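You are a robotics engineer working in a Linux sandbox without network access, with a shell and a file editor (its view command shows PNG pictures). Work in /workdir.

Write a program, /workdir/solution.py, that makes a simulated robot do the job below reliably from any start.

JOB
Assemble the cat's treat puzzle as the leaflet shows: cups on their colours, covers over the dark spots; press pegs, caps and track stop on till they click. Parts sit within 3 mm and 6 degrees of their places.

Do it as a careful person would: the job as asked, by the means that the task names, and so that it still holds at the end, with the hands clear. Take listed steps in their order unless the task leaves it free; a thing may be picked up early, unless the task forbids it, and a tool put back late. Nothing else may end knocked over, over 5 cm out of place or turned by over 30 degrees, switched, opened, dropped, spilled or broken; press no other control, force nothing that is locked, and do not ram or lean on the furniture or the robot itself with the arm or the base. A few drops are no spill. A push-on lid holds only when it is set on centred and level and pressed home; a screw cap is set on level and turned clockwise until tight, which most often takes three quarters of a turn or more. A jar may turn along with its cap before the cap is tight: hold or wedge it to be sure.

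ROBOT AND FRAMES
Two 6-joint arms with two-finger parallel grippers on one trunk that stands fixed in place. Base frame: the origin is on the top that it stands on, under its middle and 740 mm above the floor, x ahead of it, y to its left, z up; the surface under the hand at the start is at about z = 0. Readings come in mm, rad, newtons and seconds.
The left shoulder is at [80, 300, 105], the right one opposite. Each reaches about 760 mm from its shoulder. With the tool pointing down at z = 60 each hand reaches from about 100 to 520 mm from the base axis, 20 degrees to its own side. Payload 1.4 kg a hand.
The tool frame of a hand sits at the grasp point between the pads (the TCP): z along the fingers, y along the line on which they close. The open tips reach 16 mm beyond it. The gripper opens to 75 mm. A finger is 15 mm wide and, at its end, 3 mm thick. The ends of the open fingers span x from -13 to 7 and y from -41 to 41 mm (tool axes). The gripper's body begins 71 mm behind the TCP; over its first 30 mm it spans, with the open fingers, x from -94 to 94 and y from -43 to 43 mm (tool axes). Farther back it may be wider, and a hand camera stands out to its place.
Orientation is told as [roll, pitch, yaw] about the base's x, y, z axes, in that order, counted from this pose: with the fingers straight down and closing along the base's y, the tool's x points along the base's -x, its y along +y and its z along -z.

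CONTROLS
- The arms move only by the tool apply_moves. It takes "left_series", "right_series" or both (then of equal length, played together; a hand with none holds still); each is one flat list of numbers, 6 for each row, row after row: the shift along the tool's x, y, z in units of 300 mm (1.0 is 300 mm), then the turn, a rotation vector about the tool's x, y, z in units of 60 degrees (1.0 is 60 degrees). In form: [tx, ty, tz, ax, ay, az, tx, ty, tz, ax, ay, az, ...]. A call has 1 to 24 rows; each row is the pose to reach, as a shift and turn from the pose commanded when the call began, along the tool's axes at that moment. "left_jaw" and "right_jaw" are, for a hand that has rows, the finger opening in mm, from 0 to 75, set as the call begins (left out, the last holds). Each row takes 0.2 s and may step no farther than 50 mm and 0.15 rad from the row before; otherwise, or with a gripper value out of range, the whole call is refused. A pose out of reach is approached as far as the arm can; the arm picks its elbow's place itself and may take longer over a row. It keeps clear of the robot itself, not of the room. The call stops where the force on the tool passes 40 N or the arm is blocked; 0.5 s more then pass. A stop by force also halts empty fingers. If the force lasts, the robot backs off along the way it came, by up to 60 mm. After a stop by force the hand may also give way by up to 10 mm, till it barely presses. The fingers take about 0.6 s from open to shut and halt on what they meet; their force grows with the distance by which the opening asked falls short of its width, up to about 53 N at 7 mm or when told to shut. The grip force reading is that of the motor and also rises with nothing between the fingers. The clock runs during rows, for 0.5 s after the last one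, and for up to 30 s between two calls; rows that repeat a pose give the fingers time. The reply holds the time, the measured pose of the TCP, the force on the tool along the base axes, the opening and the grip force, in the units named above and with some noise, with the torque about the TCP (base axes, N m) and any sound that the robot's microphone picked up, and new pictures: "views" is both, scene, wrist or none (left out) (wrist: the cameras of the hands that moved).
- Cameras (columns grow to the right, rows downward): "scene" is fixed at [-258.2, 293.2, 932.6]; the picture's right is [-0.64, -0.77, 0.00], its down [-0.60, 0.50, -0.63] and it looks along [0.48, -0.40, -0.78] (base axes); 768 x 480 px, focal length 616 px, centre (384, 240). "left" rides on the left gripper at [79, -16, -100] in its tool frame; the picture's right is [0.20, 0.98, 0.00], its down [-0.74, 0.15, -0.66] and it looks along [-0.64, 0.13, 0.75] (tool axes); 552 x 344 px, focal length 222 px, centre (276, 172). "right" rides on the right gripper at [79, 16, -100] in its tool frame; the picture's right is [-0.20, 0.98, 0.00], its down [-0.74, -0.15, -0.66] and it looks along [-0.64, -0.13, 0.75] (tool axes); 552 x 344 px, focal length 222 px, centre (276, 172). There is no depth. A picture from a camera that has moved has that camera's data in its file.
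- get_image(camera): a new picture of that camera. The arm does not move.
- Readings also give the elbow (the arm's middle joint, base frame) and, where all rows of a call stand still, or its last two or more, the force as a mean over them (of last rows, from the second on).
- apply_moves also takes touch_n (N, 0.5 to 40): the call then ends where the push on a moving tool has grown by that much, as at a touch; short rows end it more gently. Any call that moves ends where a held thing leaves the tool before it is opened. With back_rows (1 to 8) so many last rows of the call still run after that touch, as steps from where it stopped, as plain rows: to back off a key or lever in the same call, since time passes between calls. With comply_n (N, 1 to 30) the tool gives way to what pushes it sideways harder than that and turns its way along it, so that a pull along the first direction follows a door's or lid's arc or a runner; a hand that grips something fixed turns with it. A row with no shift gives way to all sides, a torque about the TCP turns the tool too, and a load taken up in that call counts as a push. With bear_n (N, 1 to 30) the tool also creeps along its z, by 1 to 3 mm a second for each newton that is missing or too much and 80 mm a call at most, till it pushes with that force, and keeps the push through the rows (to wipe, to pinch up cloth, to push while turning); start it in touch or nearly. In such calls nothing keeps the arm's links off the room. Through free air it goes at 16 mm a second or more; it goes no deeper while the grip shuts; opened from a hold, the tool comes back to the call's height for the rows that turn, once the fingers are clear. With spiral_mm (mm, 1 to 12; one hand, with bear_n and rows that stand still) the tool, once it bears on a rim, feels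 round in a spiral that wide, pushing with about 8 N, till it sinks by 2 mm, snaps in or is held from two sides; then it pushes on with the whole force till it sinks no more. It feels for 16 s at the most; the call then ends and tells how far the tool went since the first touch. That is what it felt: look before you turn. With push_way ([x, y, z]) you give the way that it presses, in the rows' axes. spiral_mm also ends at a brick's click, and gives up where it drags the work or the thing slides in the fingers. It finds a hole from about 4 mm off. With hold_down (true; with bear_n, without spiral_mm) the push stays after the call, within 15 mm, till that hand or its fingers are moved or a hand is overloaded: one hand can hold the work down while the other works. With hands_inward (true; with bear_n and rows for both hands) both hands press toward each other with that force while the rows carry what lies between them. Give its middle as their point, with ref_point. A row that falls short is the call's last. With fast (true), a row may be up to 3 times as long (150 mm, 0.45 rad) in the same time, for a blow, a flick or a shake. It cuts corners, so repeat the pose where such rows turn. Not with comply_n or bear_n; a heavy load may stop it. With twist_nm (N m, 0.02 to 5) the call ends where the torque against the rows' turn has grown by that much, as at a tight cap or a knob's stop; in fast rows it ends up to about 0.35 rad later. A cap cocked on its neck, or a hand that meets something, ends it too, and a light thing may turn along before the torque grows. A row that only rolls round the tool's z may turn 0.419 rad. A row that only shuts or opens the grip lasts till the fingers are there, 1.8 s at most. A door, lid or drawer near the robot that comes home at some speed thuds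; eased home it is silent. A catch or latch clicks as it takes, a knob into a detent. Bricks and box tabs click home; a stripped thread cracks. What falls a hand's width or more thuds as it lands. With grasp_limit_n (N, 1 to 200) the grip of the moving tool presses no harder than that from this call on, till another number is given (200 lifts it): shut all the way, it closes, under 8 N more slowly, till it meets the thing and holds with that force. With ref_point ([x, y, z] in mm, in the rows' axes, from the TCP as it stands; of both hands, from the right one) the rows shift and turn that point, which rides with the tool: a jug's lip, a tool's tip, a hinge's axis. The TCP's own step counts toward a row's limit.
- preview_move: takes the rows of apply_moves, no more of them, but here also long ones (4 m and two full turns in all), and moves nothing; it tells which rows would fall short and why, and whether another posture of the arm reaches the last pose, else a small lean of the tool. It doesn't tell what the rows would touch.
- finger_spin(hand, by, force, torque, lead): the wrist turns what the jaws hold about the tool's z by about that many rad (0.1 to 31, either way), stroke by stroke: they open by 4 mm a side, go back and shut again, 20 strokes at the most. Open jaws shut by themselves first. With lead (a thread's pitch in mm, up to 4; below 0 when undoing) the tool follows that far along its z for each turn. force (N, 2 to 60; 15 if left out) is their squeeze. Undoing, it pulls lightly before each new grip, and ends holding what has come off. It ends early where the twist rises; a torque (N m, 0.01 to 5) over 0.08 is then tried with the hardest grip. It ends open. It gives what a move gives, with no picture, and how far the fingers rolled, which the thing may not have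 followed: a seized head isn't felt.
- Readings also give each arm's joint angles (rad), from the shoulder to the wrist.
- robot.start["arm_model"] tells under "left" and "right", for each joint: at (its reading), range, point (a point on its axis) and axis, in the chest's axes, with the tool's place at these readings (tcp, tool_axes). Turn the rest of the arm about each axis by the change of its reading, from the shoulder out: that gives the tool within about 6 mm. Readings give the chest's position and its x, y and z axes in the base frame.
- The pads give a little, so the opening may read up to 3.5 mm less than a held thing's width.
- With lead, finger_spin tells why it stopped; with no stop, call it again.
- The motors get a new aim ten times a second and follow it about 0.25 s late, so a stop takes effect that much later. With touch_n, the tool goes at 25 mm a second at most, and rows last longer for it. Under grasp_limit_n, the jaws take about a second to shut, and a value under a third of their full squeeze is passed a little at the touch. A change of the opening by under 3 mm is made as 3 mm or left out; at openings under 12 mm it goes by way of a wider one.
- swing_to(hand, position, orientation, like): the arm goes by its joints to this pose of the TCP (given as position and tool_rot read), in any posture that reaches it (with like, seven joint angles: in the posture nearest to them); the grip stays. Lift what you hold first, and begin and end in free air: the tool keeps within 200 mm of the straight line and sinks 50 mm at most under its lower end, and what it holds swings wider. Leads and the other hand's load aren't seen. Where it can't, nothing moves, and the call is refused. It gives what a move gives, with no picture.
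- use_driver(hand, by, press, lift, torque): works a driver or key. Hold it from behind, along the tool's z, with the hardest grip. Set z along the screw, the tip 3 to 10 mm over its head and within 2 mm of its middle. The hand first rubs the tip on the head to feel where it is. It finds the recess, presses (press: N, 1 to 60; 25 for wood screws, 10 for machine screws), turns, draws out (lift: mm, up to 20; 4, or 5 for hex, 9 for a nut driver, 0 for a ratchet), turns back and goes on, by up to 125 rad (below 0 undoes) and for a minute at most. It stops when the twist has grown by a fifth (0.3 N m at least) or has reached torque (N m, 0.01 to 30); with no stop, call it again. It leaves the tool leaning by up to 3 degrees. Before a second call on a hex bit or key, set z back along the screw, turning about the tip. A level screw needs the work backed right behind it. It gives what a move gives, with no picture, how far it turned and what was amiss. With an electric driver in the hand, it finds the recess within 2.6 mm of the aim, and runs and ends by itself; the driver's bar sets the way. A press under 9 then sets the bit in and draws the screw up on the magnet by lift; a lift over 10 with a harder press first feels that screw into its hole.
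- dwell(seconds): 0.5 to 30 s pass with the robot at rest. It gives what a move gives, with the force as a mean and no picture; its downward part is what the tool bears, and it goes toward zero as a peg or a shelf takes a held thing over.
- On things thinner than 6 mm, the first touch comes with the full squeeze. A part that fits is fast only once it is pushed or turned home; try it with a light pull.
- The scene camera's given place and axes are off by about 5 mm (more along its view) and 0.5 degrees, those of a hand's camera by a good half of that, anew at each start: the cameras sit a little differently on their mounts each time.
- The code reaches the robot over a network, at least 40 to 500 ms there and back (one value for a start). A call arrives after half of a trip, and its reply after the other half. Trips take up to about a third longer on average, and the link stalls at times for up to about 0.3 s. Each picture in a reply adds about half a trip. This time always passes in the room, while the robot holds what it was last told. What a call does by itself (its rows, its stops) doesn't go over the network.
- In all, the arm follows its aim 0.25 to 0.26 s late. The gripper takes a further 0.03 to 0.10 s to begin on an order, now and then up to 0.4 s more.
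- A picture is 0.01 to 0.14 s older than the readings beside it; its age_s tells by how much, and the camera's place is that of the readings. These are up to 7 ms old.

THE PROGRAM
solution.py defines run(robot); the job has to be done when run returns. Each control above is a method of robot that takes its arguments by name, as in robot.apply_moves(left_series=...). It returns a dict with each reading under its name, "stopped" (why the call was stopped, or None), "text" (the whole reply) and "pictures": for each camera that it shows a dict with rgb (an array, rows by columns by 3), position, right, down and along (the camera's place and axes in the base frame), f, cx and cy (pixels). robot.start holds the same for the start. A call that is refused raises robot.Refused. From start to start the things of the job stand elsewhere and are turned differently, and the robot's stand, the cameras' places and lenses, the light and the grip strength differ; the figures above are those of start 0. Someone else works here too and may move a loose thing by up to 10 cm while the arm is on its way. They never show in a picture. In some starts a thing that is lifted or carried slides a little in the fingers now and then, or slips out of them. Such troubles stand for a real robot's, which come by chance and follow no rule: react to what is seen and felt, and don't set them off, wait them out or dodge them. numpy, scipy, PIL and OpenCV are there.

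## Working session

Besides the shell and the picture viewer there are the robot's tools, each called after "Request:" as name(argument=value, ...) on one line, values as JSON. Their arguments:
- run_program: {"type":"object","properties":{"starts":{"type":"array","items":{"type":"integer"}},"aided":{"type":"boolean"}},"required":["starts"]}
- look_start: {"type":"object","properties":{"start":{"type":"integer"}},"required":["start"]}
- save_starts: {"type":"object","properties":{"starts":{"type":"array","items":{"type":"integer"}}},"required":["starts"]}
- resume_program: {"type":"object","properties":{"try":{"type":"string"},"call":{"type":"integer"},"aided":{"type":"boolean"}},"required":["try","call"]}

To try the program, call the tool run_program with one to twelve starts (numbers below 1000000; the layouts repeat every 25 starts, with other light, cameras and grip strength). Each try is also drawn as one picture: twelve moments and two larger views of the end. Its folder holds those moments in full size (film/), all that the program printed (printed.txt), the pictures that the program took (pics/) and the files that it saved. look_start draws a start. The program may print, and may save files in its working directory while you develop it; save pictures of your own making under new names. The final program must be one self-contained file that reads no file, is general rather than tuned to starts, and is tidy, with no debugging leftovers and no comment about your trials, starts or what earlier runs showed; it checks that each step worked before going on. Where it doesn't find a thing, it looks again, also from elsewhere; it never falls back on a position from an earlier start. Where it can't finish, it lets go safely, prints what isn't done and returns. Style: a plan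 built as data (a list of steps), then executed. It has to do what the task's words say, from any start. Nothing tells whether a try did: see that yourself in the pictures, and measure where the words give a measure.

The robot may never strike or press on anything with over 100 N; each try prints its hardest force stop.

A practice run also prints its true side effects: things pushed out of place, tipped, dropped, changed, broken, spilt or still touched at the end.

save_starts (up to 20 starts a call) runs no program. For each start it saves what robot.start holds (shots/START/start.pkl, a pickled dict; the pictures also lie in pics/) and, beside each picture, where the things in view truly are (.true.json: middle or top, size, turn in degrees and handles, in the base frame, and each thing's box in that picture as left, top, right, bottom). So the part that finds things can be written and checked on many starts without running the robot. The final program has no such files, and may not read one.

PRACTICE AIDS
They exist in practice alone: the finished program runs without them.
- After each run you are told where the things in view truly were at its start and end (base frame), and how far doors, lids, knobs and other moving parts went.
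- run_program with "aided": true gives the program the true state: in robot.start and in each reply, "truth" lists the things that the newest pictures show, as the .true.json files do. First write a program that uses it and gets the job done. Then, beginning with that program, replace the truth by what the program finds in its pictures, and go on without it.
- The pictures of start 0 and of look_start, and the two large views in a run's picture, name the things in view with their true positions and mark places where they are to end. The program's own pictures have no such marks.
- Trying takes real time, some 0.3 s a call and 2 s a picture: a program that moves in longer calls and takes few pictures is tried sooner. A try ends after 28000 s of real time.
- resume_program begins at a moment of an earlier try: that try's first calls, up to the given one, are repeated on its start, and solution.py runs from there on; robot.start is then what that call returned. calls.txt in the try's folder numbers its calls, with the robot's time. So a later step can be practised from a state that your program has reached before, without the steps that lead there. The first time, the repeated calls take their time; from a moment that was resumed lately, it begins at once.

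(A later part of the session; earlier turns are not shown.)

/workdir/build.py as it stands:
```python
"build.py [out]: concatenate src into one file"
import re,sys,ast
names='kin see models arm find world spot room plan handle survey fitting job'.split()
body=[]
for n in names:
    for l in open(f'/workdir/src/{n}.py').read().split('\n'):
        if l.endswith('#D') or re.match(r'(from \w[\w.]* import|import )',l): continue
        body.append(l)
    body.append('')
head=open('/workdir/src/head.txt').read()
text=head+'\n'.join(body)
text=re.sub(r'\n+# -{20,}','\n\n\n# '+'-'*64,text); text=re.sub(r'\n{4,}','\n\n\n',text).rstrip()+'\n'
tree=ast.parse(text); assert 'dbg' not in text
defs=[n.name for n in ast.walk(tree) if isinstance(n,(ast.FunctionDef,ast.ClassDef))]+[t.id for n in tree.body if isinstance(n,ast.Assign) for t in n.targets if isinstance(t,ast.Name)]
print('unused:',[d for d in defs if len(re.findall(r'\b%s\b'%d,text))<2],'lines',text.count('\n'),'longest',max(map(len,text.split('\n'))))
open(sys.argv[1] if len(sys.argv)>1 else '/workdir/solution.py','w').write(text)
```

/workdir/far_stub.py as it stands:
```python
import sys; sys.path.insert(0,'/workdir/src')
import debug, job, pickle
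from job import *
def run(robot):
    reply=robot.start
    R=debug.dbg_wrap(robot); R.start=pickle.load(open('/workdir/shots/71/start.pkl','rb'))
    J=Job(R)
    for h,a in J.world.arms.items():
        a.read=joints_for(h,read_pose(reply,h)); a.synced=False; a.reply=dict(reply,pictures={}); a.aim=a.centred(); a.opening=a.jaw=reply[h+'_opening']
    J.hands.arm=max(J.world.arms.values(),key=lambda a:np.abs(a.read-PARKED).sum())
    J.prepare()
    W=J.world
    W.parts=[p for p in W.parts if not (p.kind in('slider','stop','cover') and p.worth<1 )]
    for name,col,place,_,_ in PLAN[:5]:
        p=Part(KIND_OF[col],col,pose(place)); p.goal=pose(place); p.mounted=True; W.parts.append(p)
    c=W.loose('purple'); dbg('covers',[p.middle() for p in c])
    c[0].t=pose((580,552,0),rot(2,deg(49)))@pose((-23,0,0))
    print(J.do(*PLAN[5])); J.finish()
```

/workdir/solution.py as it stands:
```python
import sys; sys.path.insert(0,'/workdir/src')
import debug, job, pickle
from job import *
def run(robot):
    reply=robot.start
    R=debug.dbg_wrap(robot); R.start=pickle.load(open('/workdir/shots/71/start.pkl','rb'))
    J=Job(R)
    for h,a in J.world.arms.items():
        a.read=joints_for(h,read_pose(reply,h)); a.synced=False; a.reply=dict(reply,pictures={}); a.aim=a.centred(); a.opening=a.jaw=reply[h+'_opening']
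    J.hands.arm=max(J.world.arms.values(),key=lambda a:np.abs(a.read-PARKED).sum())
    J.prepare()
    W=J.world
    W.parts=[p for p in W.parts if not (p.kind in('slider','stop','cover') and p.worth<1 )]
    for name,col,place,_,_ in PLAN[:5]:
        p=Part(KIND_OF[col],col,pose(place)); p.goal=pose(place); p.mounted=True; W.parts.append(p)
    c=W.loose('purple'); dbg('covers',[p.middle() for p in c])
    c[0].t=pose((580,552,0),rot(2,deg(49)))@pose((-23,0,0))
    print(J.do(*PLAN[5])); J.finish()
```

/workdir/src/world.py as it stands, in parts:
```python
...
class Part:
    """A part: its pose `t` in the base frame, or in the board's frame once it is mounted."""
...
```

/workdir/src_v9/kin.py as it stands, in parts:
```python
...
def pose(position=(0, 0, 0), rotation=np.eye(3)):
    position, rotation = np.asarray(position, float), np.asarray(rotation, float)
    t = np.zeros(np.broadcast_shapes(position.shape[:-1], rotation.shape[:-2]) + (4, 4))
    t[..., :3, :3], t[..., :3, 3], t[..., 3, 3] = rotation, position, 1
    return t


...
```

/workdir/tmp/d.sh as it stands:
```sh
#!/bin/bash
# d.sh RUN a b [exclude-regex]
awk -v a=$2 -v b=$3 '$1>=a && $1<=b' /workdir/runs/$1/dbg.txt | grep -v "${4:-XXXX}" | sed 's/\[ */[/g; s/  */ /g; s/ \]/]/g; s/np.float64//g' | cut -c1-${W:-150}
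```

Request:
resume_program(try="043_start71", call=189, aided=true)

```text
start 71: the program crashed; ended at 602 s after 39 calls; force stops 0; side effects: none; picture: runs/046_start71/film.png
truly, at the start (base frame, mm): puzzle board middle [322.0, 307.0, 23.0], turned -90.0 degrees; red treat cup middle [80.0, 700.0, 22.0], turned -46.0 degrees; yellow treat cup middle [269.0, 563.0, 22.0], turned -78.0 degrees; green treat cup middle [452.0, 694.0, 22.0], turned -134.0 degrees; blue treat cup middle [68.0, 535.0, 22.0], turned 131.0 degrees; teal slider middle [128.0, -92.0, 16.0], turned 59.0 degrees; teal slider middle [220.0, -5.0, 16.0], turned -88.0 degrees; swivel cover middle [580.0, 552.0, 13.0], turned 49.0 degrees; swivel cover middle [175.0, 549.0, 13.0], turned -135.0 degrees; track stop middle [491.0, 330.0, 10.0], turned -164.0 degrees; pivot cap middle [140.0, 374.0, 9.0], turned -92.0 degrees; pivot cap middle [497.0, 432.0, 9.0], turned -8.0 degrees; orange peg middle [269.0, -112.0, 8.0], turned 121.0 degrees; orange peg middle [478.0, 238.0, 8.0], turned -91.0 degrees; orange peg middle [177.0, 266.0, 8.0], turned -62.0 degrees; orange peg middle [335.0, -72.0, 8.0], turned -31.0 degrees
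truly, at the end (base frame, mm): puzzle board middle [322.0, 308.0, 23.0], turned -90.0 degrees; red treat cup middle [80.0, 700.0, 22.0], turned -46.0 degrees; yellow treat cup middle [269.0, 563.0, 22.0], turned -78.0 degrees; green treat cup middle [452.0, 694.0, 22.0], turned -134.0 degrees; blue treat cup middle [68.0, 535.0, 22.0], turned 131.0 degrees; teal slider middle [257.0, 345.0, 46.0], turned -90.0 degrees; teal slider middle [257.0, 391.0, 46.0], turned 91.0 degrees; teal slider middle [258.0, 435.0, 46.0], turned -89.0 degrees; swivel cover middle [642.0, 543.0, 13.0], turned 33.0 degrees; swivel cover middle [322.0, 435.0, 43.0], turned -90.0 degrees; track stop middle [258.0, 297.0, 37.0], turned 143.0 degrees; pivot cap middle [140.0, 374.0, 9.0], turned -92.0 degrees; pivot cap middle [497.0, 432.0, 9.0], turned -8.0 degrees; orange peg middle [478.0, 238.0, 8.0], turned -91.0 degrees; orange peg middle [177.0, 266.0, 8.0], turned -62.0 degrees; orange peg middle [335.0, -72.0, 8.0], turned -31.0 degrees
Traceback (most recent call last):
  File "solution.py", line 17, in run
    c[0].t=pose((580,552,0),rot(2,deg(49)))@pose((-23,0,0))
    ~^^^
IndexError: list index out of range
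```

```bash
cd /workdir; ls runs | tail -4; cat runs/046_start71/dbg.txt | cut -c1-420 | tail -12; md5sum solution.py far_stub.py; diff -r src src_v9 | grep -v pycache | head -80
```

```text
044_start78
044_start79
044_start80
046_start71
7 right cal 292 620
9 right cal 395 661
11 right cal 342 494
21 left cal 751 992
23 left cal 484 862
24 left cal 349 662
25 left cal 491 790
26 left cal 500 658
28 left cal 425 684
39 leaflet [568.  282.6] 0.9
39 stock red(82,703)3.0 yel(272,565)4.6 gre(455,695)1.2 blu(70,538)1.9 ora(178,269)6.7 ora(478,239)6.3 ora(335,-71)5.0 ora(268,-110)4.9 ora(344,-123)4.0 ora(444,-27)3.9 ora(464,29)3.0 bla(130,-316)0.6 whi(142,377)8.2 whi(500,433)6.8 23 views clock 602 cpu 34
39 covers []
97980d6f00e289460d11ee6386b90a93  solution.py
97980d6f00e289460d11ee6386b90a93  far_stub.py
diff -r src/job.py src_v9/job.py
104,107c104,106
<         room, (yaw, lean, back) = Room(self.world), block(YAWS, deg([0, 25, -25, -45]), (0, 60, 120)).T
<         axes = tool_axes(yaw, lean)
<         tools = pose(part.middle() + 40 * UPWARD - axes @ PAD - back[:, None] * axes[:, :, 2], axes)
<         costs = np.array([room.posture_costs(Hull(hand, 45), tools) + 8 * (1 + axes[:, 2, 2]) + back / 3 for hand in HANDS])
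---
>         room, axes = Room(self.world), np.concatenate([tool_axes(YAWS, deg(lean)) for lean in (0, 25, -25, -45)])
>         tools = pose(part.middle() + 40 * UPWARD - axes @ PAD, axes)
>         costs = np.array([room.posture_costs(Hull(hand, 45), tools) + 8 * (1 + axes[:, 2, 2]) for hand in HANDS])
160,162c159
<         """Unless a closer look shows a way to take this part, carry off a loose one that keeps the hand from it.
< 
<         Failing that, rake it, or let the hand come nearer to the leaflet."""
---
>         """Unless a closer look shows a way to take this part, carry off a loose one that keeps the hand from it, or else rake it."""
179,181c176
<         self.world.berth = BERTHS[(BERTHS.index(self.world.berth) + 1) % len(BERTHS)]
<         if self.world.berth == BERTHS[0]:
<             raise self.refute(part)
---
>         raise self.refute(part)
210c205
<         self.refuted, self.world.berth = [], BERTHS[0]
---
>         self.refuted.clear()
diff -r src/plan.py src_v9/plan.py
40,44d39
< def reach_to(places):
<     """How far places lie from the foot of the nearer arm."""
<     return np.min([np.linalg.norm(places[..., :2] - base, axis=-1) for base in ARM_BASE.values()], 0)
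< 
< 
93c88,89
<         worth = np.minimum(space, 110) - 0.1 * np.abs(reach_to(grid) - 290)
---
>         reach = np.min([np.linalg.norm(grid - base, axis=1) for base in ARM_BASE.values()], 0)
>         worth = np.minimum(space, 110) - 0.1 * np.abs(reach - 290)
177,179c173,174
<             reach = reach_to(middle + RAKE * way)
<             smooth = np.abs(self.room.height(points + RAKE * way, 1) - level).max() < 2
<             for room, height, gap in starts * int(smooth and reach < max(reach_to(middle), 580)):
---
>             reach = min(np.linalg.norm((middle + RAKE * way)[:2] - base) for base in ARM_BASE.values())
>             for room, height, gap in starts * int(np.abs(self.room.height(points + RAKE * way, 1) - level).max() < 2):
diff -r src/world.py src_v9/world.py
5d4
< BERTHS = (22, 13, 4)  # how far the hands keep from the leaflet: as a rule, and where a part can't be had otherwise
62c61
<         self.leaflet, self.berth = [], BERTHS[0]
---
>         self.leaflet = []
70,71c69
<         half = 211 + self.berth / 2
<         return [carry(t, block((z * 0.53 - self.berth, 200), (-half, half), (z + 10,))) for z in range(0, 270, 10) for t in self.leaflet]
---
>         return [carry(t, block((z * 0.53 - 22, 200), (-222, 222), (z + 10,))) for z in range(0, 270, 10) for t in self.leaflet]
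```

```bash
cd /workdir; python - <<'EOF'
s=open('far_stub.py').read()
s=s.replace("""    c[0].t=pose((580,552,0),rot(2,deg(49)))@pose((-23,0,0))
""","""    W.parts=[p for p in W.parts if p not in c]+[Part('cover','purple',pose((580,552,0),rot(2,deg(49)))@pose((-23,0,0)))]
""")
open('far_stub.py','w').write(s)
EOF
cp far_stub.py solution.py
```

```text
(no output)
```

Request:
resume_program(try="043_start71", call=189, aided=true)

```text
start 71: the program ran to its end; ended at 711 s after 74 calls; force stops 0; side effects: none; picture: runs/047_start71/film.png
truly, at the start (base frame, mm): puzzle board middle [322.0, 307.0, 23.0], turned -90.0 degrees; red treat cup middle [80.0, 700.0, 22.0], turned -46.0 degrees; yellow treat cup middle [269.0, 563.0, 22.0], turned -78.0 degrees; green treat cup middle [452.0, 694.0, 22.0], turned -134.0 degrees; blue treat cup middle [68.0, 535.0, 22.0], turned 131.0 degrees; teal slider middle [128.0, -92.0, 16.0], turned 59.0 degrees; teal slider middle [220.0, -5.0, 16.0], turned -88.0 degrees; swivel cover middle [580.0, 552.0, 13.0], turned 49.0 degrees; swivel cover middle [175.0, 549.0, 13.0], turned -135.0 degrees; track stop middle [491.0, 330.0, 10.0], turned -164.0 degrees; pivot cap middle [140.0, 374.0, 9.0], turned -92.0 degrees; pivot cap middle [497.0, 432.0, 9.0], turned -8.0 degrees; orange peg middle [269.0, -112.0, 8.0], turned 121.0 degrees; orange peg middle [478.0, 238.0, 8.0], turned -91.0 degrees; orange peg middle [177.0, 266.0, 8.0], turned -62.0 degrees; orange peg middle [335.0, -72.0, 8.0], turned -31.0 degrees
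truly, at the end (base frame, mm): puzzle board middle [322.0, 308.0, 23.0], turned -90.0 degrees; red treat cup middle [80.0, 700.0, 22.0], turned -46.0 degrees; yellow treat cup middle [269.0, 563.0, 22.0], turned -78.0 degrees; green treat cup middle [452.0, 694.0, 22.0], turned -134.0 degrees; blue treat cup middle [68.0, 535.0, 22.0], turned 131.0 degrees; teal slider middle [257.0, 345.0, 46.0], turned -90.0 degrees; teal slider middle [257.0, 391.0, 46.0], turned 91.0 degrees; teal slider middle [258.0, 435.0, 46.0], turned -89.0 degrees; swivel cover middle [322.0, 335.0, 43.0], turned -90.0 degrees; swivel cover middle [322.0, 435.0, 43.0], turned -90.0 degrees; track stop middle [258.0, 297.0, 37.0], turned 143.0 degrees; pivot cap middle [140.0, 374.0, 9.0], turned -92.0 degrees; pivot cap middle [497.0, 432.0, 9.0], turned -8.0 degrees; orange peg middle [478.0, 238.0, 8.0], turned -91.0 degrees; orange peg middle [177.0, 266.0, 8.0], turned -62.0 degrees; orange peg middle [335.0, -72.0, 8.0], turned -31.0 degrees
cover 2: the part is not to be had where it was thought to be
True
```

```bash
cd /workdir/tmp; W=170 ./d.sh 047_start71 39 80; ls ../runs/047_start71/o
```

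```text
40 leaflet [568. 282.8] 0.9
40 stock red(83,703)2.0 yel(272,564)3.6 gre(455,697)0.9 blu(70,538)2.0 pur(643,542)1.0 ora(478,239)6.5 ora(178,269)6.4 ora(334,-70)5.0 ora(268,-110)5.0 ora(344,-123)4.0 o
40 covers [array([643.5, 542.1, 12.9])]
40 ===== cover 2 clock 606 cpu 30
40 take left cost 18.5 lean -45 roll 0 open 28 [580. 552. 13.] 0
41 part ['9/127', '7/133', '14/135', '6/135', '14/135'] [44.8 29. 1.6] axis -125 ('true', array([-45.5, 1.8, 1.5]), 33.0, 0)
42 part ['0/113', '0/113', '0/101', '0/101'] [0.3 0.3 0.1] axis 49 ('true', array([-61.7, 9.3, 0.1]), 33.0, 0)
42 TROUBLE the part is not to be had where it was thought to be
44 search purple [(array([645., 543., 13.]), (1.0), (1.0))]
45 part ['71/76', '71/76', '33/63', '34/63', '71/76'] [0.2 -0.6 -0.8] axis 32 ('true', array([3.3, -0.9, -0.5]), 33.0, 0)
45 take left cost 51.4 lean -52 roll -9 open 28 [645.3 542.1 12.5] 0
46 part ['93/100', '93/100', '34/82', '34/83', '93/100'] [0.5 0.4 -0.4] axis 32 ('true', array([3.8, -0.6, -0.9]), 33.0, 0)
48 grasp [-3.4 -0.5 -0.6] opening 12.9 55.8
49 held 41/106 [-2.7 -0. -0.5] [0.1 -0.2 0.1] SLID 87/104
50 held 74/100 [-0.1 -0. 0.1] [0.1 -0.3 0.4] 
52 down at 1.3
54 take left cost 0.0 lean 0 roll 0 open 28 [216.7 671.7 13.] 0
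55 part ['99/107', '100/107', '54/102', '54/101', '100/107'] [-0.9 -1. -0.3] axis 75 ('true', array([1.7, 2.7, -0.3]), 75.0, 0)
58 grasp [0.1 -0.1 -0.5] opening 12.9 56.1
59 held 100/100 [0.4 0.1 0.1] [-0.1 0. -0.1] 
60 held 96/99 [0.1 0.1 0.1] [-0.1 0. 0.3] 
60 board 537/663 [323.3 308.2 269.6]
62 held 98/100 [0.2 0. 0.1] [-0.1 0. 0.4] 
62 board 484/617 [323.2 309.3 270.]
67 aimed [-0.2 -0.2] [-0.4 1.7 10.9] tilt 0.1 bias [0. 0. 0.]
68 sink [-0.1 0.2 4.1] true [0. 0. 4.] t1 y0
69 sink [0.2 0.4 0.2] true [0. 0. 1.] t1 y0
70 held 98/100 [0.1 0. 0.1] [-0. 0. 0.3] 
70 board 470/597 [322.9 308.9 269.9]
70 in [-0.3 0.2 0.3] true [0. 0. 1.] t1 y0
73 board 535/669 [323.1 309. 269.9]
73 DONE 103/108 c0.81 [-0.2 -0.1 -0.] true [0. 0. 0.] t0 y0
0041_part.jpg
0042_part.jpg
0045_part.jpg
0046_part.jpg
0049_held.jpg
0050_held.jpg
0055_part.jpg
0059_held.jpg
0060_held.jpg
0062_held.jpg
0070_held.jpg
0073_done.jpg
```

```bash
cd /workdir; python build.py; cp solution.py solution_v10.py; rm -rf src_v10; cp -r src src_v10; wc solution.py; md5sum solution.py; python -m pyflakes solution.py 2>&1 | head; grep -n "dbg\|#D\|truth\|open(" solution.py | head
```

```text
unused: ['run'] lines 2480 longest 173
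  2480  17636 138708 solution.py
133fad70acafed16392eb4ea39ef95e1  solution.py
python3.13: No module named pyflakes
```

Request:
run_program(starts=[81,82,83,84,85,86])

```text
start 81: the program ran to its end; ended at 1640 s after 737 calls; force stops 1, the hardest at 40 N; side effects: none; picture: runs/048_start81/film.png
truly, at the start (base frame, mm): puzzle board middle [332.0, -198.0, 23.0], turned -90.0 degrees; red treat cup middle [419.0, 170.0, 22.0], turned -52.0 degrees; yellow treat cup middle [499.0, 255.0, 22.0], turned 80.0 degrees; green treat cup middle [207.0, 199.0, 22.0], turned -156.0 degrees; blue treat cup middle [145.0, 80.0, 22.0], turned 29.0 degrees; teal slider middle [439.0, -498.0, 16.0], turned 100.0 degrees; teal slider middle [131.0, -181.0, 16.0], turned 63.0 degrees; teal slider middle [525.0, -645.0, 16.0], turned 180.0 degrees; swivel cover middle [314.0, 101.0, 13.0], turned -57.0 degrees; swivel cover middle [465.0, 76.0, 13.0], turned -50.0 degrees; track stop middle [484.0, -270.0, 10.0], turned -153.0 degrees; pivot cap middle [397.0, 50.0, 9.0], turned -78.0 degrees; pivot cap middle [290.0, 255.0, 9.0], turned 161.0 degrees; orange peg middle [243.0, -619.0, 8.0], turned -36.0 degrees; orange peg middle [479.0, -134.0, 8.0], turned -145.0 degrees; orange peg middle [472.0, -381.0, 8.0], turned -141.0 degrees
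truly, at the end (base frame, mm): puzzle board middle [332.0, -197.0, 23.0], turned -90.0 degrees; red treat cup middle [396.0, -51.0, 38.0], turned 68.0 degrees; yellow treat cup middle [397.0, -111.0, 38.0], turned -9.0 degrees; green treat cup middle [395.0, -170.0, 38.0], turned 161.0 degrees; blue treat cup middle [396.0, -231.0, 38.0], turned -62.0 degrees; teal slider middle [267.0, -71.0, 46.0], turned 90.0 degrees; teal slider middle [268.0, -115.0, 46.0], turned 90.0 degrees; teal slider middle [269.0, -161.0, 46.0], turned 91.0 degrees; swivel cover middle [331.0, -70.0, 43.0], turned -90.0 degrees; swivel cover middle [332.0, -170.0, 43.0], turned -91.0 degrees; track stop middle [269.0, -208.0, 37.0], turned -80.0 degrees; pivot cap middle [331.0, -47.0, 48.0], turned -76.0 degrees; pivot cap middle [332.0, -147.0, 48.0], turned 26.0 degrees; orange peg middle [345.0, -356.0, 49.0], turned 74.0 degrees; orange peg middle [366.0, -319.0, 49.0], turned 65.0 degrees; orange peg middle [344.0, -283.0, 49.0], turned -32.0 degrees
slider 1: the part is not to be had where it was thought to be
peg 4: the part has shifted in the fingers
peg 4: the part slipped out
the puzzle is assembled

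start 82: the program ran to its end; ended at 1244 s after 606 calls; force stops 0; side effects: none; picture: runs/048_start82/film.png
truly, at the start (base frame, mm): puzzle board middle [237.0, -55.0, 23.0], turned 93.0 degrees; red treat cup middle [199.0, 471.0, 22.0], turned 47.0 degrees; yellow treat cup middle [378.0, 411.0, 22.0], turned 178.0 degrees; green treat cup middle [310.0, 257.0, 22.0], turned -122.0 degrees; teal slider middle [507.0, -441.0, 16.0], turned 53.0 degrees; teal slider middle [291.0, -321.0, 16.0], turned -114.0 degrees; teal slider middle [436.0, -398.0, 16.0], turned -106.0 degrees; swivel cover middle [491.0, 202.0, 13.0], turned -60.0 degrees; swivel cover middle [408.0, 317.0, 13.0], turned -93.0 degrees; track stop middle [186.0, -297.0, 10.0], turned -39.0 degrees; orange peg middle [494.0, -120.0, 8.0], turned -95.0 degrees; orange peg middle [362.0, -446.0, 8.0], turned 98.0 degrees; orange peg middle [359.0, -298.0, 8.0], turned 28.0 degrees; orange peg middle [296.0, -452.0, 8.0], turned 44.0 degrees; orange peg middle [415.0, -189.0, 8.0], turned -157.0 degrees; orange peg middle [169.0, -472.0, 8.0], turned -38.0 degrees
truly, at the end (base frame, mm): puzzle board middle [237.0, -55.0, 23.0], turned 93.0 degrees; red treat cup middle [181.0, -204.0, 38.0], turned -72.0 degrees; yellow treat cup middle [178.0, -143.0, 38.0], turned 118.0 degrees; green treat cup middle [175.0, -83.0, 38.0], turned 120.0 degrees; blue treat cup middle [172.0, -23.0, 38.0], turned -156.0 degrees; teal slider middle [303.0, -90.0, 46.0], turned -87.0 degrees; teal slider middle [307.0, -181.0, 46.0], turned -87.0 degrees; teal slider middle [306.0, -136.0, 46.0], turned -87.0 degrees; swivel cover middle [242.0, -182.0, 43.0], turned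 92.0 degrees; swivel cover middle [239.0, -82.0, 43.0], turned 92.0 degrees; track stop middle [301.0, -42.0, 37.0], turned 85.0 degrees; pivot cap middle [239.0, -105.0, 48.0], turned -58.0 degrees; pivot cap middle [244.0, -205.0, 48.0], turned -87.0 degrees; orange peg middle [177.0, 101.0, 49.0], turned 3.0 degrees; orange peg middle [242.0, 68.0, 49.0], turned 139.0 degrees; orange peg middle [158.0, 63.0, 49.0], turned -16.0 degrees
the puzzle is assembled

start 83: the program ran to its end; ended at 1431 s after 659 calls; force stops 0; side effects: none; picture: runs/048_start83/film.png
truly, at the start (base frame, mm): puzzle board middle [304.0, 277.0, 23.0], turned -91.0 degrees; red treat cup middle [115.0, 425.0, 22.0], turned -62.0 degrees; yellow treat cup middle [326.0, 713.0, 22.0], turned 78.0 degrees; green treat cup middle [472.0, 496.0, 22.0], turned 162.0 degrees; blue treat cup middle [631.0, 605.0, 22.0], turned 52.0 degrees; teal slider middle [285.0, -24.0, 16.0], turned 138.0 degrees; teal slider middle [532.0, -31.0, 16.0], turned 3.0 degrees; swivel cover middle [153.0, 729.0, 13.0], turned 143.0 degrees; swivel cover middle [407.0, 594.0, 13.0], turned -93.0 degrees; track stop middle [262.0, 48.0, 10.0], turned 82.0 degrees; pivot cap middle [252.0, 617.0, 9.0], turned 23.0 degrees; pivot cap middle [540.0, 516.0, 9.0], turned 63.0 degrees; orange peg middle [474.0, 178.0, 8.0], turned 178.0 degrees; orange peg middle [122.0, 145.0, 8.0], turned -8.0 degrees; orange peg middle [356.0, -113.0, 8.0], turned 35.0 degrees; orange peg middle [208.0, -16.0, 8.0], turned -85.0 degrees
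truly, at the end (base frame, mm): puzzle board middle [304.0, 277.0, 23.0], turned -91.0 degrees; red treat cup middle [370.0, 423.0, 38.0], turned -169.0 degrees; yellow treat cup middle [369.0, 363.0, 38.0], turned 61.0 degrees; green treat cup middle [369.0, 302.0, 38.0], turned 61.0 degrees; blue treat cup middle [367.0, 242.0, 38.0], turned 126.0 degrees; teal slider middle [242.0, 404.0, 46.0], turned -91.0 degrees; teal slider middle [242.0, 360.0, 46.0], turned -90.0 degrees; teal slider middle [241.0, 316.0, 46.0], turned -91.0 degrees; swivel cover middle [304.0, 303.0, 43.0], turned -91.0 degrees; swivel cover middle [305.0, 403.0, 43.0], turned -91.0 degrees; track stop middle [240.0, 267.0, 37.0], turned 78.0 degrees; pivot cap middle [305.0, 327.0, 48.0], turned -68.0 degrees; pivot cap middle [306.0, 427.0, 48.0], turned 153.0 degrees; orange peg middle [335.0, 154.0, 49.0], turned -78.0 degrees; orange peg middle [357.0, 190.0, 49.0], turned 92.0 degrees; orange peg middle [315.0, 191.0, 49.0], turned 160.0 degrees
cap 1: the part is not to be had where it was thought to be
the puzzle is assembled

start 84: the program ran to its end; ended at 1279 s after 577 calls; force stops 0; side effects: none; picture: runs/048_start84/film.png
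truly, at the start (base frame, mm): puzzle board middle [285.0, -73.0, 23.0], turned -90.0 degrees; red treat cup middle [111.0, 43.0, 22.0], turned -115.0 degrees; yellow treat cup middle [166.0, 335.0, 22.0], turned 130.0 degrees; green treat cup middle [145.0, 171.0, 22.0], turned 122.0 degrees; blue treat cup middle [420.0, 281.0, 22.0], turned 150.0 degrees; teal slider middle [430.0, -30.0, 16.0], turned -168.0 degrees; teal slider middle [492.0, -534.0, 16.0], turned -111.0 degrees; teal slider middle [330.0, -506.0, 16.0], turned 20.0 degrees; swivel cover middle [316.0, 344.0, 13.0], turned -80.0 degrees; swivel cover middle [310.0, 188.0, 13.0], turned -26.0 degrees; track stop middle [275.0, -400.0, 10.0], turned -96.0 degrees; pivot cap middle [384.0, 397.0, 9.0], turned -75.0 degrees; pivot cap middle [460.0, 202.0, 9.0], turned 52.0 degrees; orange peg middle [190.0, -467.0, 8.0], turned 167.0 degrees; orange peg middle [326.0, -332.0, 8.0], turned -12.0 degrees; orange peg middle [336.0, -639.0, 8.0], turned 123.0 degrees
truly, at the end (base frame, mm): puzzle board middle [285.0, -73.0, 23.0], turned -90.0 degrees; red treat cup middle [349.0, 73.0, 38.0], turned -160.0 degrees; yellow treat cup middle [350.0, 12.0, 38.0], turned -171.0 degrees; green treat cup middle [348.0, -47.0, 38.0], turned -175.0 degrees; blue treat cup middle [350.0, -107.0, 38.0], turned 59.0 degrees; teal slider middle [222.0, 10.0, 46.0], turned 89.0 degrees; teal slider middle [221.0, -34.0, 46.0], turned -91.0 degrees; teal slider middle [222.0, 54.0, 46.0], turned -91.0 degrees; swivel cover middle [285.0, -46.0, 43.0], turned -91.0 degrees; swivel cover middle [286.0, 54.0, 43.0], turned -90.0 degrees; track stop middle [221.0, -83.0, 37.0], turned -52.0 degrees; pivot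 cap middle [285.0, -23.0, 48.0], turned -45.0 degrees; pivot cap middle [286.0, 77.0, 48.0], turned -38.0 degrees; orange peg middle [296.0, -159.0, 49.0], turned -172.0 degrees; orange peg middle [317.0, -195.0, 49.0], turned 100.0 degrees; orange peg middle [296.0, -232.0, 49.0], turned -90.0 degrees
yellow cup: the part is not to be had where it was thought to be
the puzzle is assembled

start 85: the program ran to its end; ended at 1402 s after 673 calls; force stops 1, the hardest at 40 N; side effects: none; picture: runs/048_start85/film.png
truly, at the start (base frame, mm): puzzle board middle [325.0, -200.0, 23.0], turned -90.0 degrees; red treat cup middle [256.0, 116.0, 22.0], turned 91.0 degrees; yellow treat cup middle [435.0, 49.0, 22.0], turned 65.0 degrees; green treat cup middle [64.0, 132.0, 22.0], turned 136.0 degrees; blue treat cup middle [168.0, -72.0, 22.0], turned 15.0 degrees; teal slider middle [144.0, -246.0, 16.0], turned -142.0 degrees; teal slider middle [469.0, -284.0, 16.0], turned -107.0 degrees; teal slider middle [110.0, -620.0, 16.0], turned -36.0 degrees; swivel cover middle [326.0, 309.0, 13.0], turned -81.0 degrees; swivel cover middle [537.0, 188.0, 13.0], turned -11.0 degrees; track stop middle [318.0, -475.0, 10.0], turned 115.0 degrees; pivot cap middle [500.0, 99.0, 9.0], turned -123.0 degrees; pivot cap middle [351.0, 127.0, 9.0], turned 163.0 degrees; orange peg middle [409.0, -486.0, 8.0], turned -52.0 degrees; orange peg middle [288.0, -616.0, 8.0], turned -133.0 degrees; orange peg middle [149.0, -517.0, 8.0], turned -134.0 degrees
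truly, at the end (base frame, mm): puzzle board middle [325.0, -200.0, 23.0], turned -90.0 degrees; red treat cup middle [388.0, -54.0, 38.0], turned 58.0 degrees; yellow treat cup middle [390.0, -114.0, 38.0], turned 63.0 degrees; green treat cup middle [389.0, -173.0, 38.0], turned 57.0 degrees; blue treat cup middle [388.0, -233.0, 38.0], turned -78.0 degrees; teal slider middle [261.0, -116.0, 46.0], turned -90.0 degrees; teal slider middle [260.0, -72.0, 46.0], turned -90.0 degrees; teal slider middle [262.0, -161.0, 46.0], turned 91.0 degrees; swivel cover middle [325.0, -173.0, 43.0], turned -90.0 degrees; swivel cover middle [325.0, -72.0, 43.0], turned -90.0 degrees; track stop middle [261.0, -210.0, 37.0], turned 79.0 degrees; pivot cap middle [325.0, -150.0, 48.0], turned -124.0 degrees; pivot cap middle [325.0, -50.0, 48.0], turned -2.0 degrees; orange peg middle [378.0, -358.0, 49.0], turned 94.0 degrees; orange peg middle [315.0, -322.0, 49.0], turned 62.0 degrees; orange peg middle [336.0, -286.0, 49.0], turned -90.0 degrees
the puzzle is assembled

start 86: the program ran to its end; ended at 1529 s after 662 calls; force stops 2, the hardest at 40 N; side effects: none; picture: runs/048_start86/film.png
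truly, at the start (base frame, mm): puzzle board middle [325.0, 200.0, 23.0], turned -90.0 degrees; red treat cup middle [231.0, 720.0, 22.0], turned 20.0 degrees; yellow treat cup middle [449.0, 454.0, 22.0], turned 130.0 degrees; green treat cup middle [143.0, 187.0, 22.0], turned 111.0 degrees; blue treat cup middle [343.0, 512.0, 22.0], turned 75.0 degrees; teal slider middle [517.0, -26.0, 16.0], turned -20.0 degrees; teal slider middle [131.0, -109.0, 16.0], turned -8.0 degrees; swivel cover middle [101.0, 580.0, 13.0], turned 76.0 degrees; track stop middle [354.0, -60.0, 10.0], turned 115.0 degrees; pivot cap middle [191.0, 347.0, 9.0], turned -87.0 degrees; pivot cap middle [378.0, 579.0, 9.0], turned -136.0 degrees; orange peg middle [111.0, 39.0, 8.0], turned 87.0 degrees; orange peg middle [136.0, 122.0, 8.0], turned 90.0 degrees; orange peg middle [228.0, -26.0, 8.0], turned -119.0 degrees; orange peg middle [168.0, -176.0, 8.0], turned 137.0 degrees; orange peg middle [482.0, 249.0, 8.0], turned -48.0 degrees
truly, at the end (base frame, mm): puzzle board middle [325.0, 200.0, 23.0], turned -90.0 degrees; red treat cup middle [389.0, 347.0, 38.0], turned -25.0 degrees; yellow treat cup middle [389.0, 287.0, 38.0], turned -66.0 degrees; green treat cup middle [389.0, 227.0, 38.0], turned 18.0 degrees; blue treat cup middle [388.0, 167.0, 38.0], turned 122.0 degrees; teal slider middle [260.0, 327.0, 46.0], turned 90.0 degrees; teal slider middle [261.0, 238.0, 46.0], turned 90.0 degrees; teal slider middle [260.0, 284.0, 46.0], turned -90.0 degrees; swivel cover middle [325.0, 227.0, 43.0], turned -91.0 degrees; swivel cover middle [325.0, 328.0, 43.0], turned -90.0 degrees; track stop middle [261.0, 190.0, 37.0], turned -100.0 degrees; pivot cap middle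 [325.0, 350.0, 48.0], turned 93.0 degrees; pivot cap middle [325.0, 250.0, 48.0], turned 59.0 degrees; orange peg middle [315.0, 78.0, 49.0], turned 14.0 degrees; orange peg middle [336.0, 114.0, 49.0], turned 163.0 degrees; orange peg middle [378.0, 42.0, 49.0], turned 91.0 degrees
slider 3: the part is not to be had where it was thought to be
peg 5: the part slipped out
blue cup: the part slipped out
the puzzle is assembled
```

```bash
cd /workdir/tmp; cat ends.py
```

```text
"ends.py RUN: last wrist pictures of each start (turned upright)"
import sys,glob
from PIL import Image,ImageDraw
R=sorted(glob.glob('/workdir/runs/'+sys.argv[1]+'_*')); W=Image.new('RGB',(552*3,344*((len(R)*2+2)//3)))
k=0
for r in R:
    P=sorted((f for f in glob.glob(r+'/pics/*t.png')),key=lambda f:int(f.split('/')[-1].split('_')[0]))
    import numpy as np,cv2
    def orange(f):
        h=cv2.cvtColor(cv2.imread(f),cv2.COLOR_BGR2HSV); m=((h[...,0]>4)&(h[...,0]<14)&(h[...,1]>170)).astype(np.uint8); return m.sum()
    for f in (max(P[-22:],key=orange),P[-1]):
        im=Image.open(f).convert('RGB').rotate(180); ImageDraw.Draw(im).text((4,4),r.split('/')[-1]+' '+f.split('/')[-1],fill=(255,255,0)); W.paste(im,(k%3*552,k//3*344)); k+=1
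W.save('a.png')
```

```bash
cd /workdir/tmp; python ends.py 048
```

```text
(no output)
```

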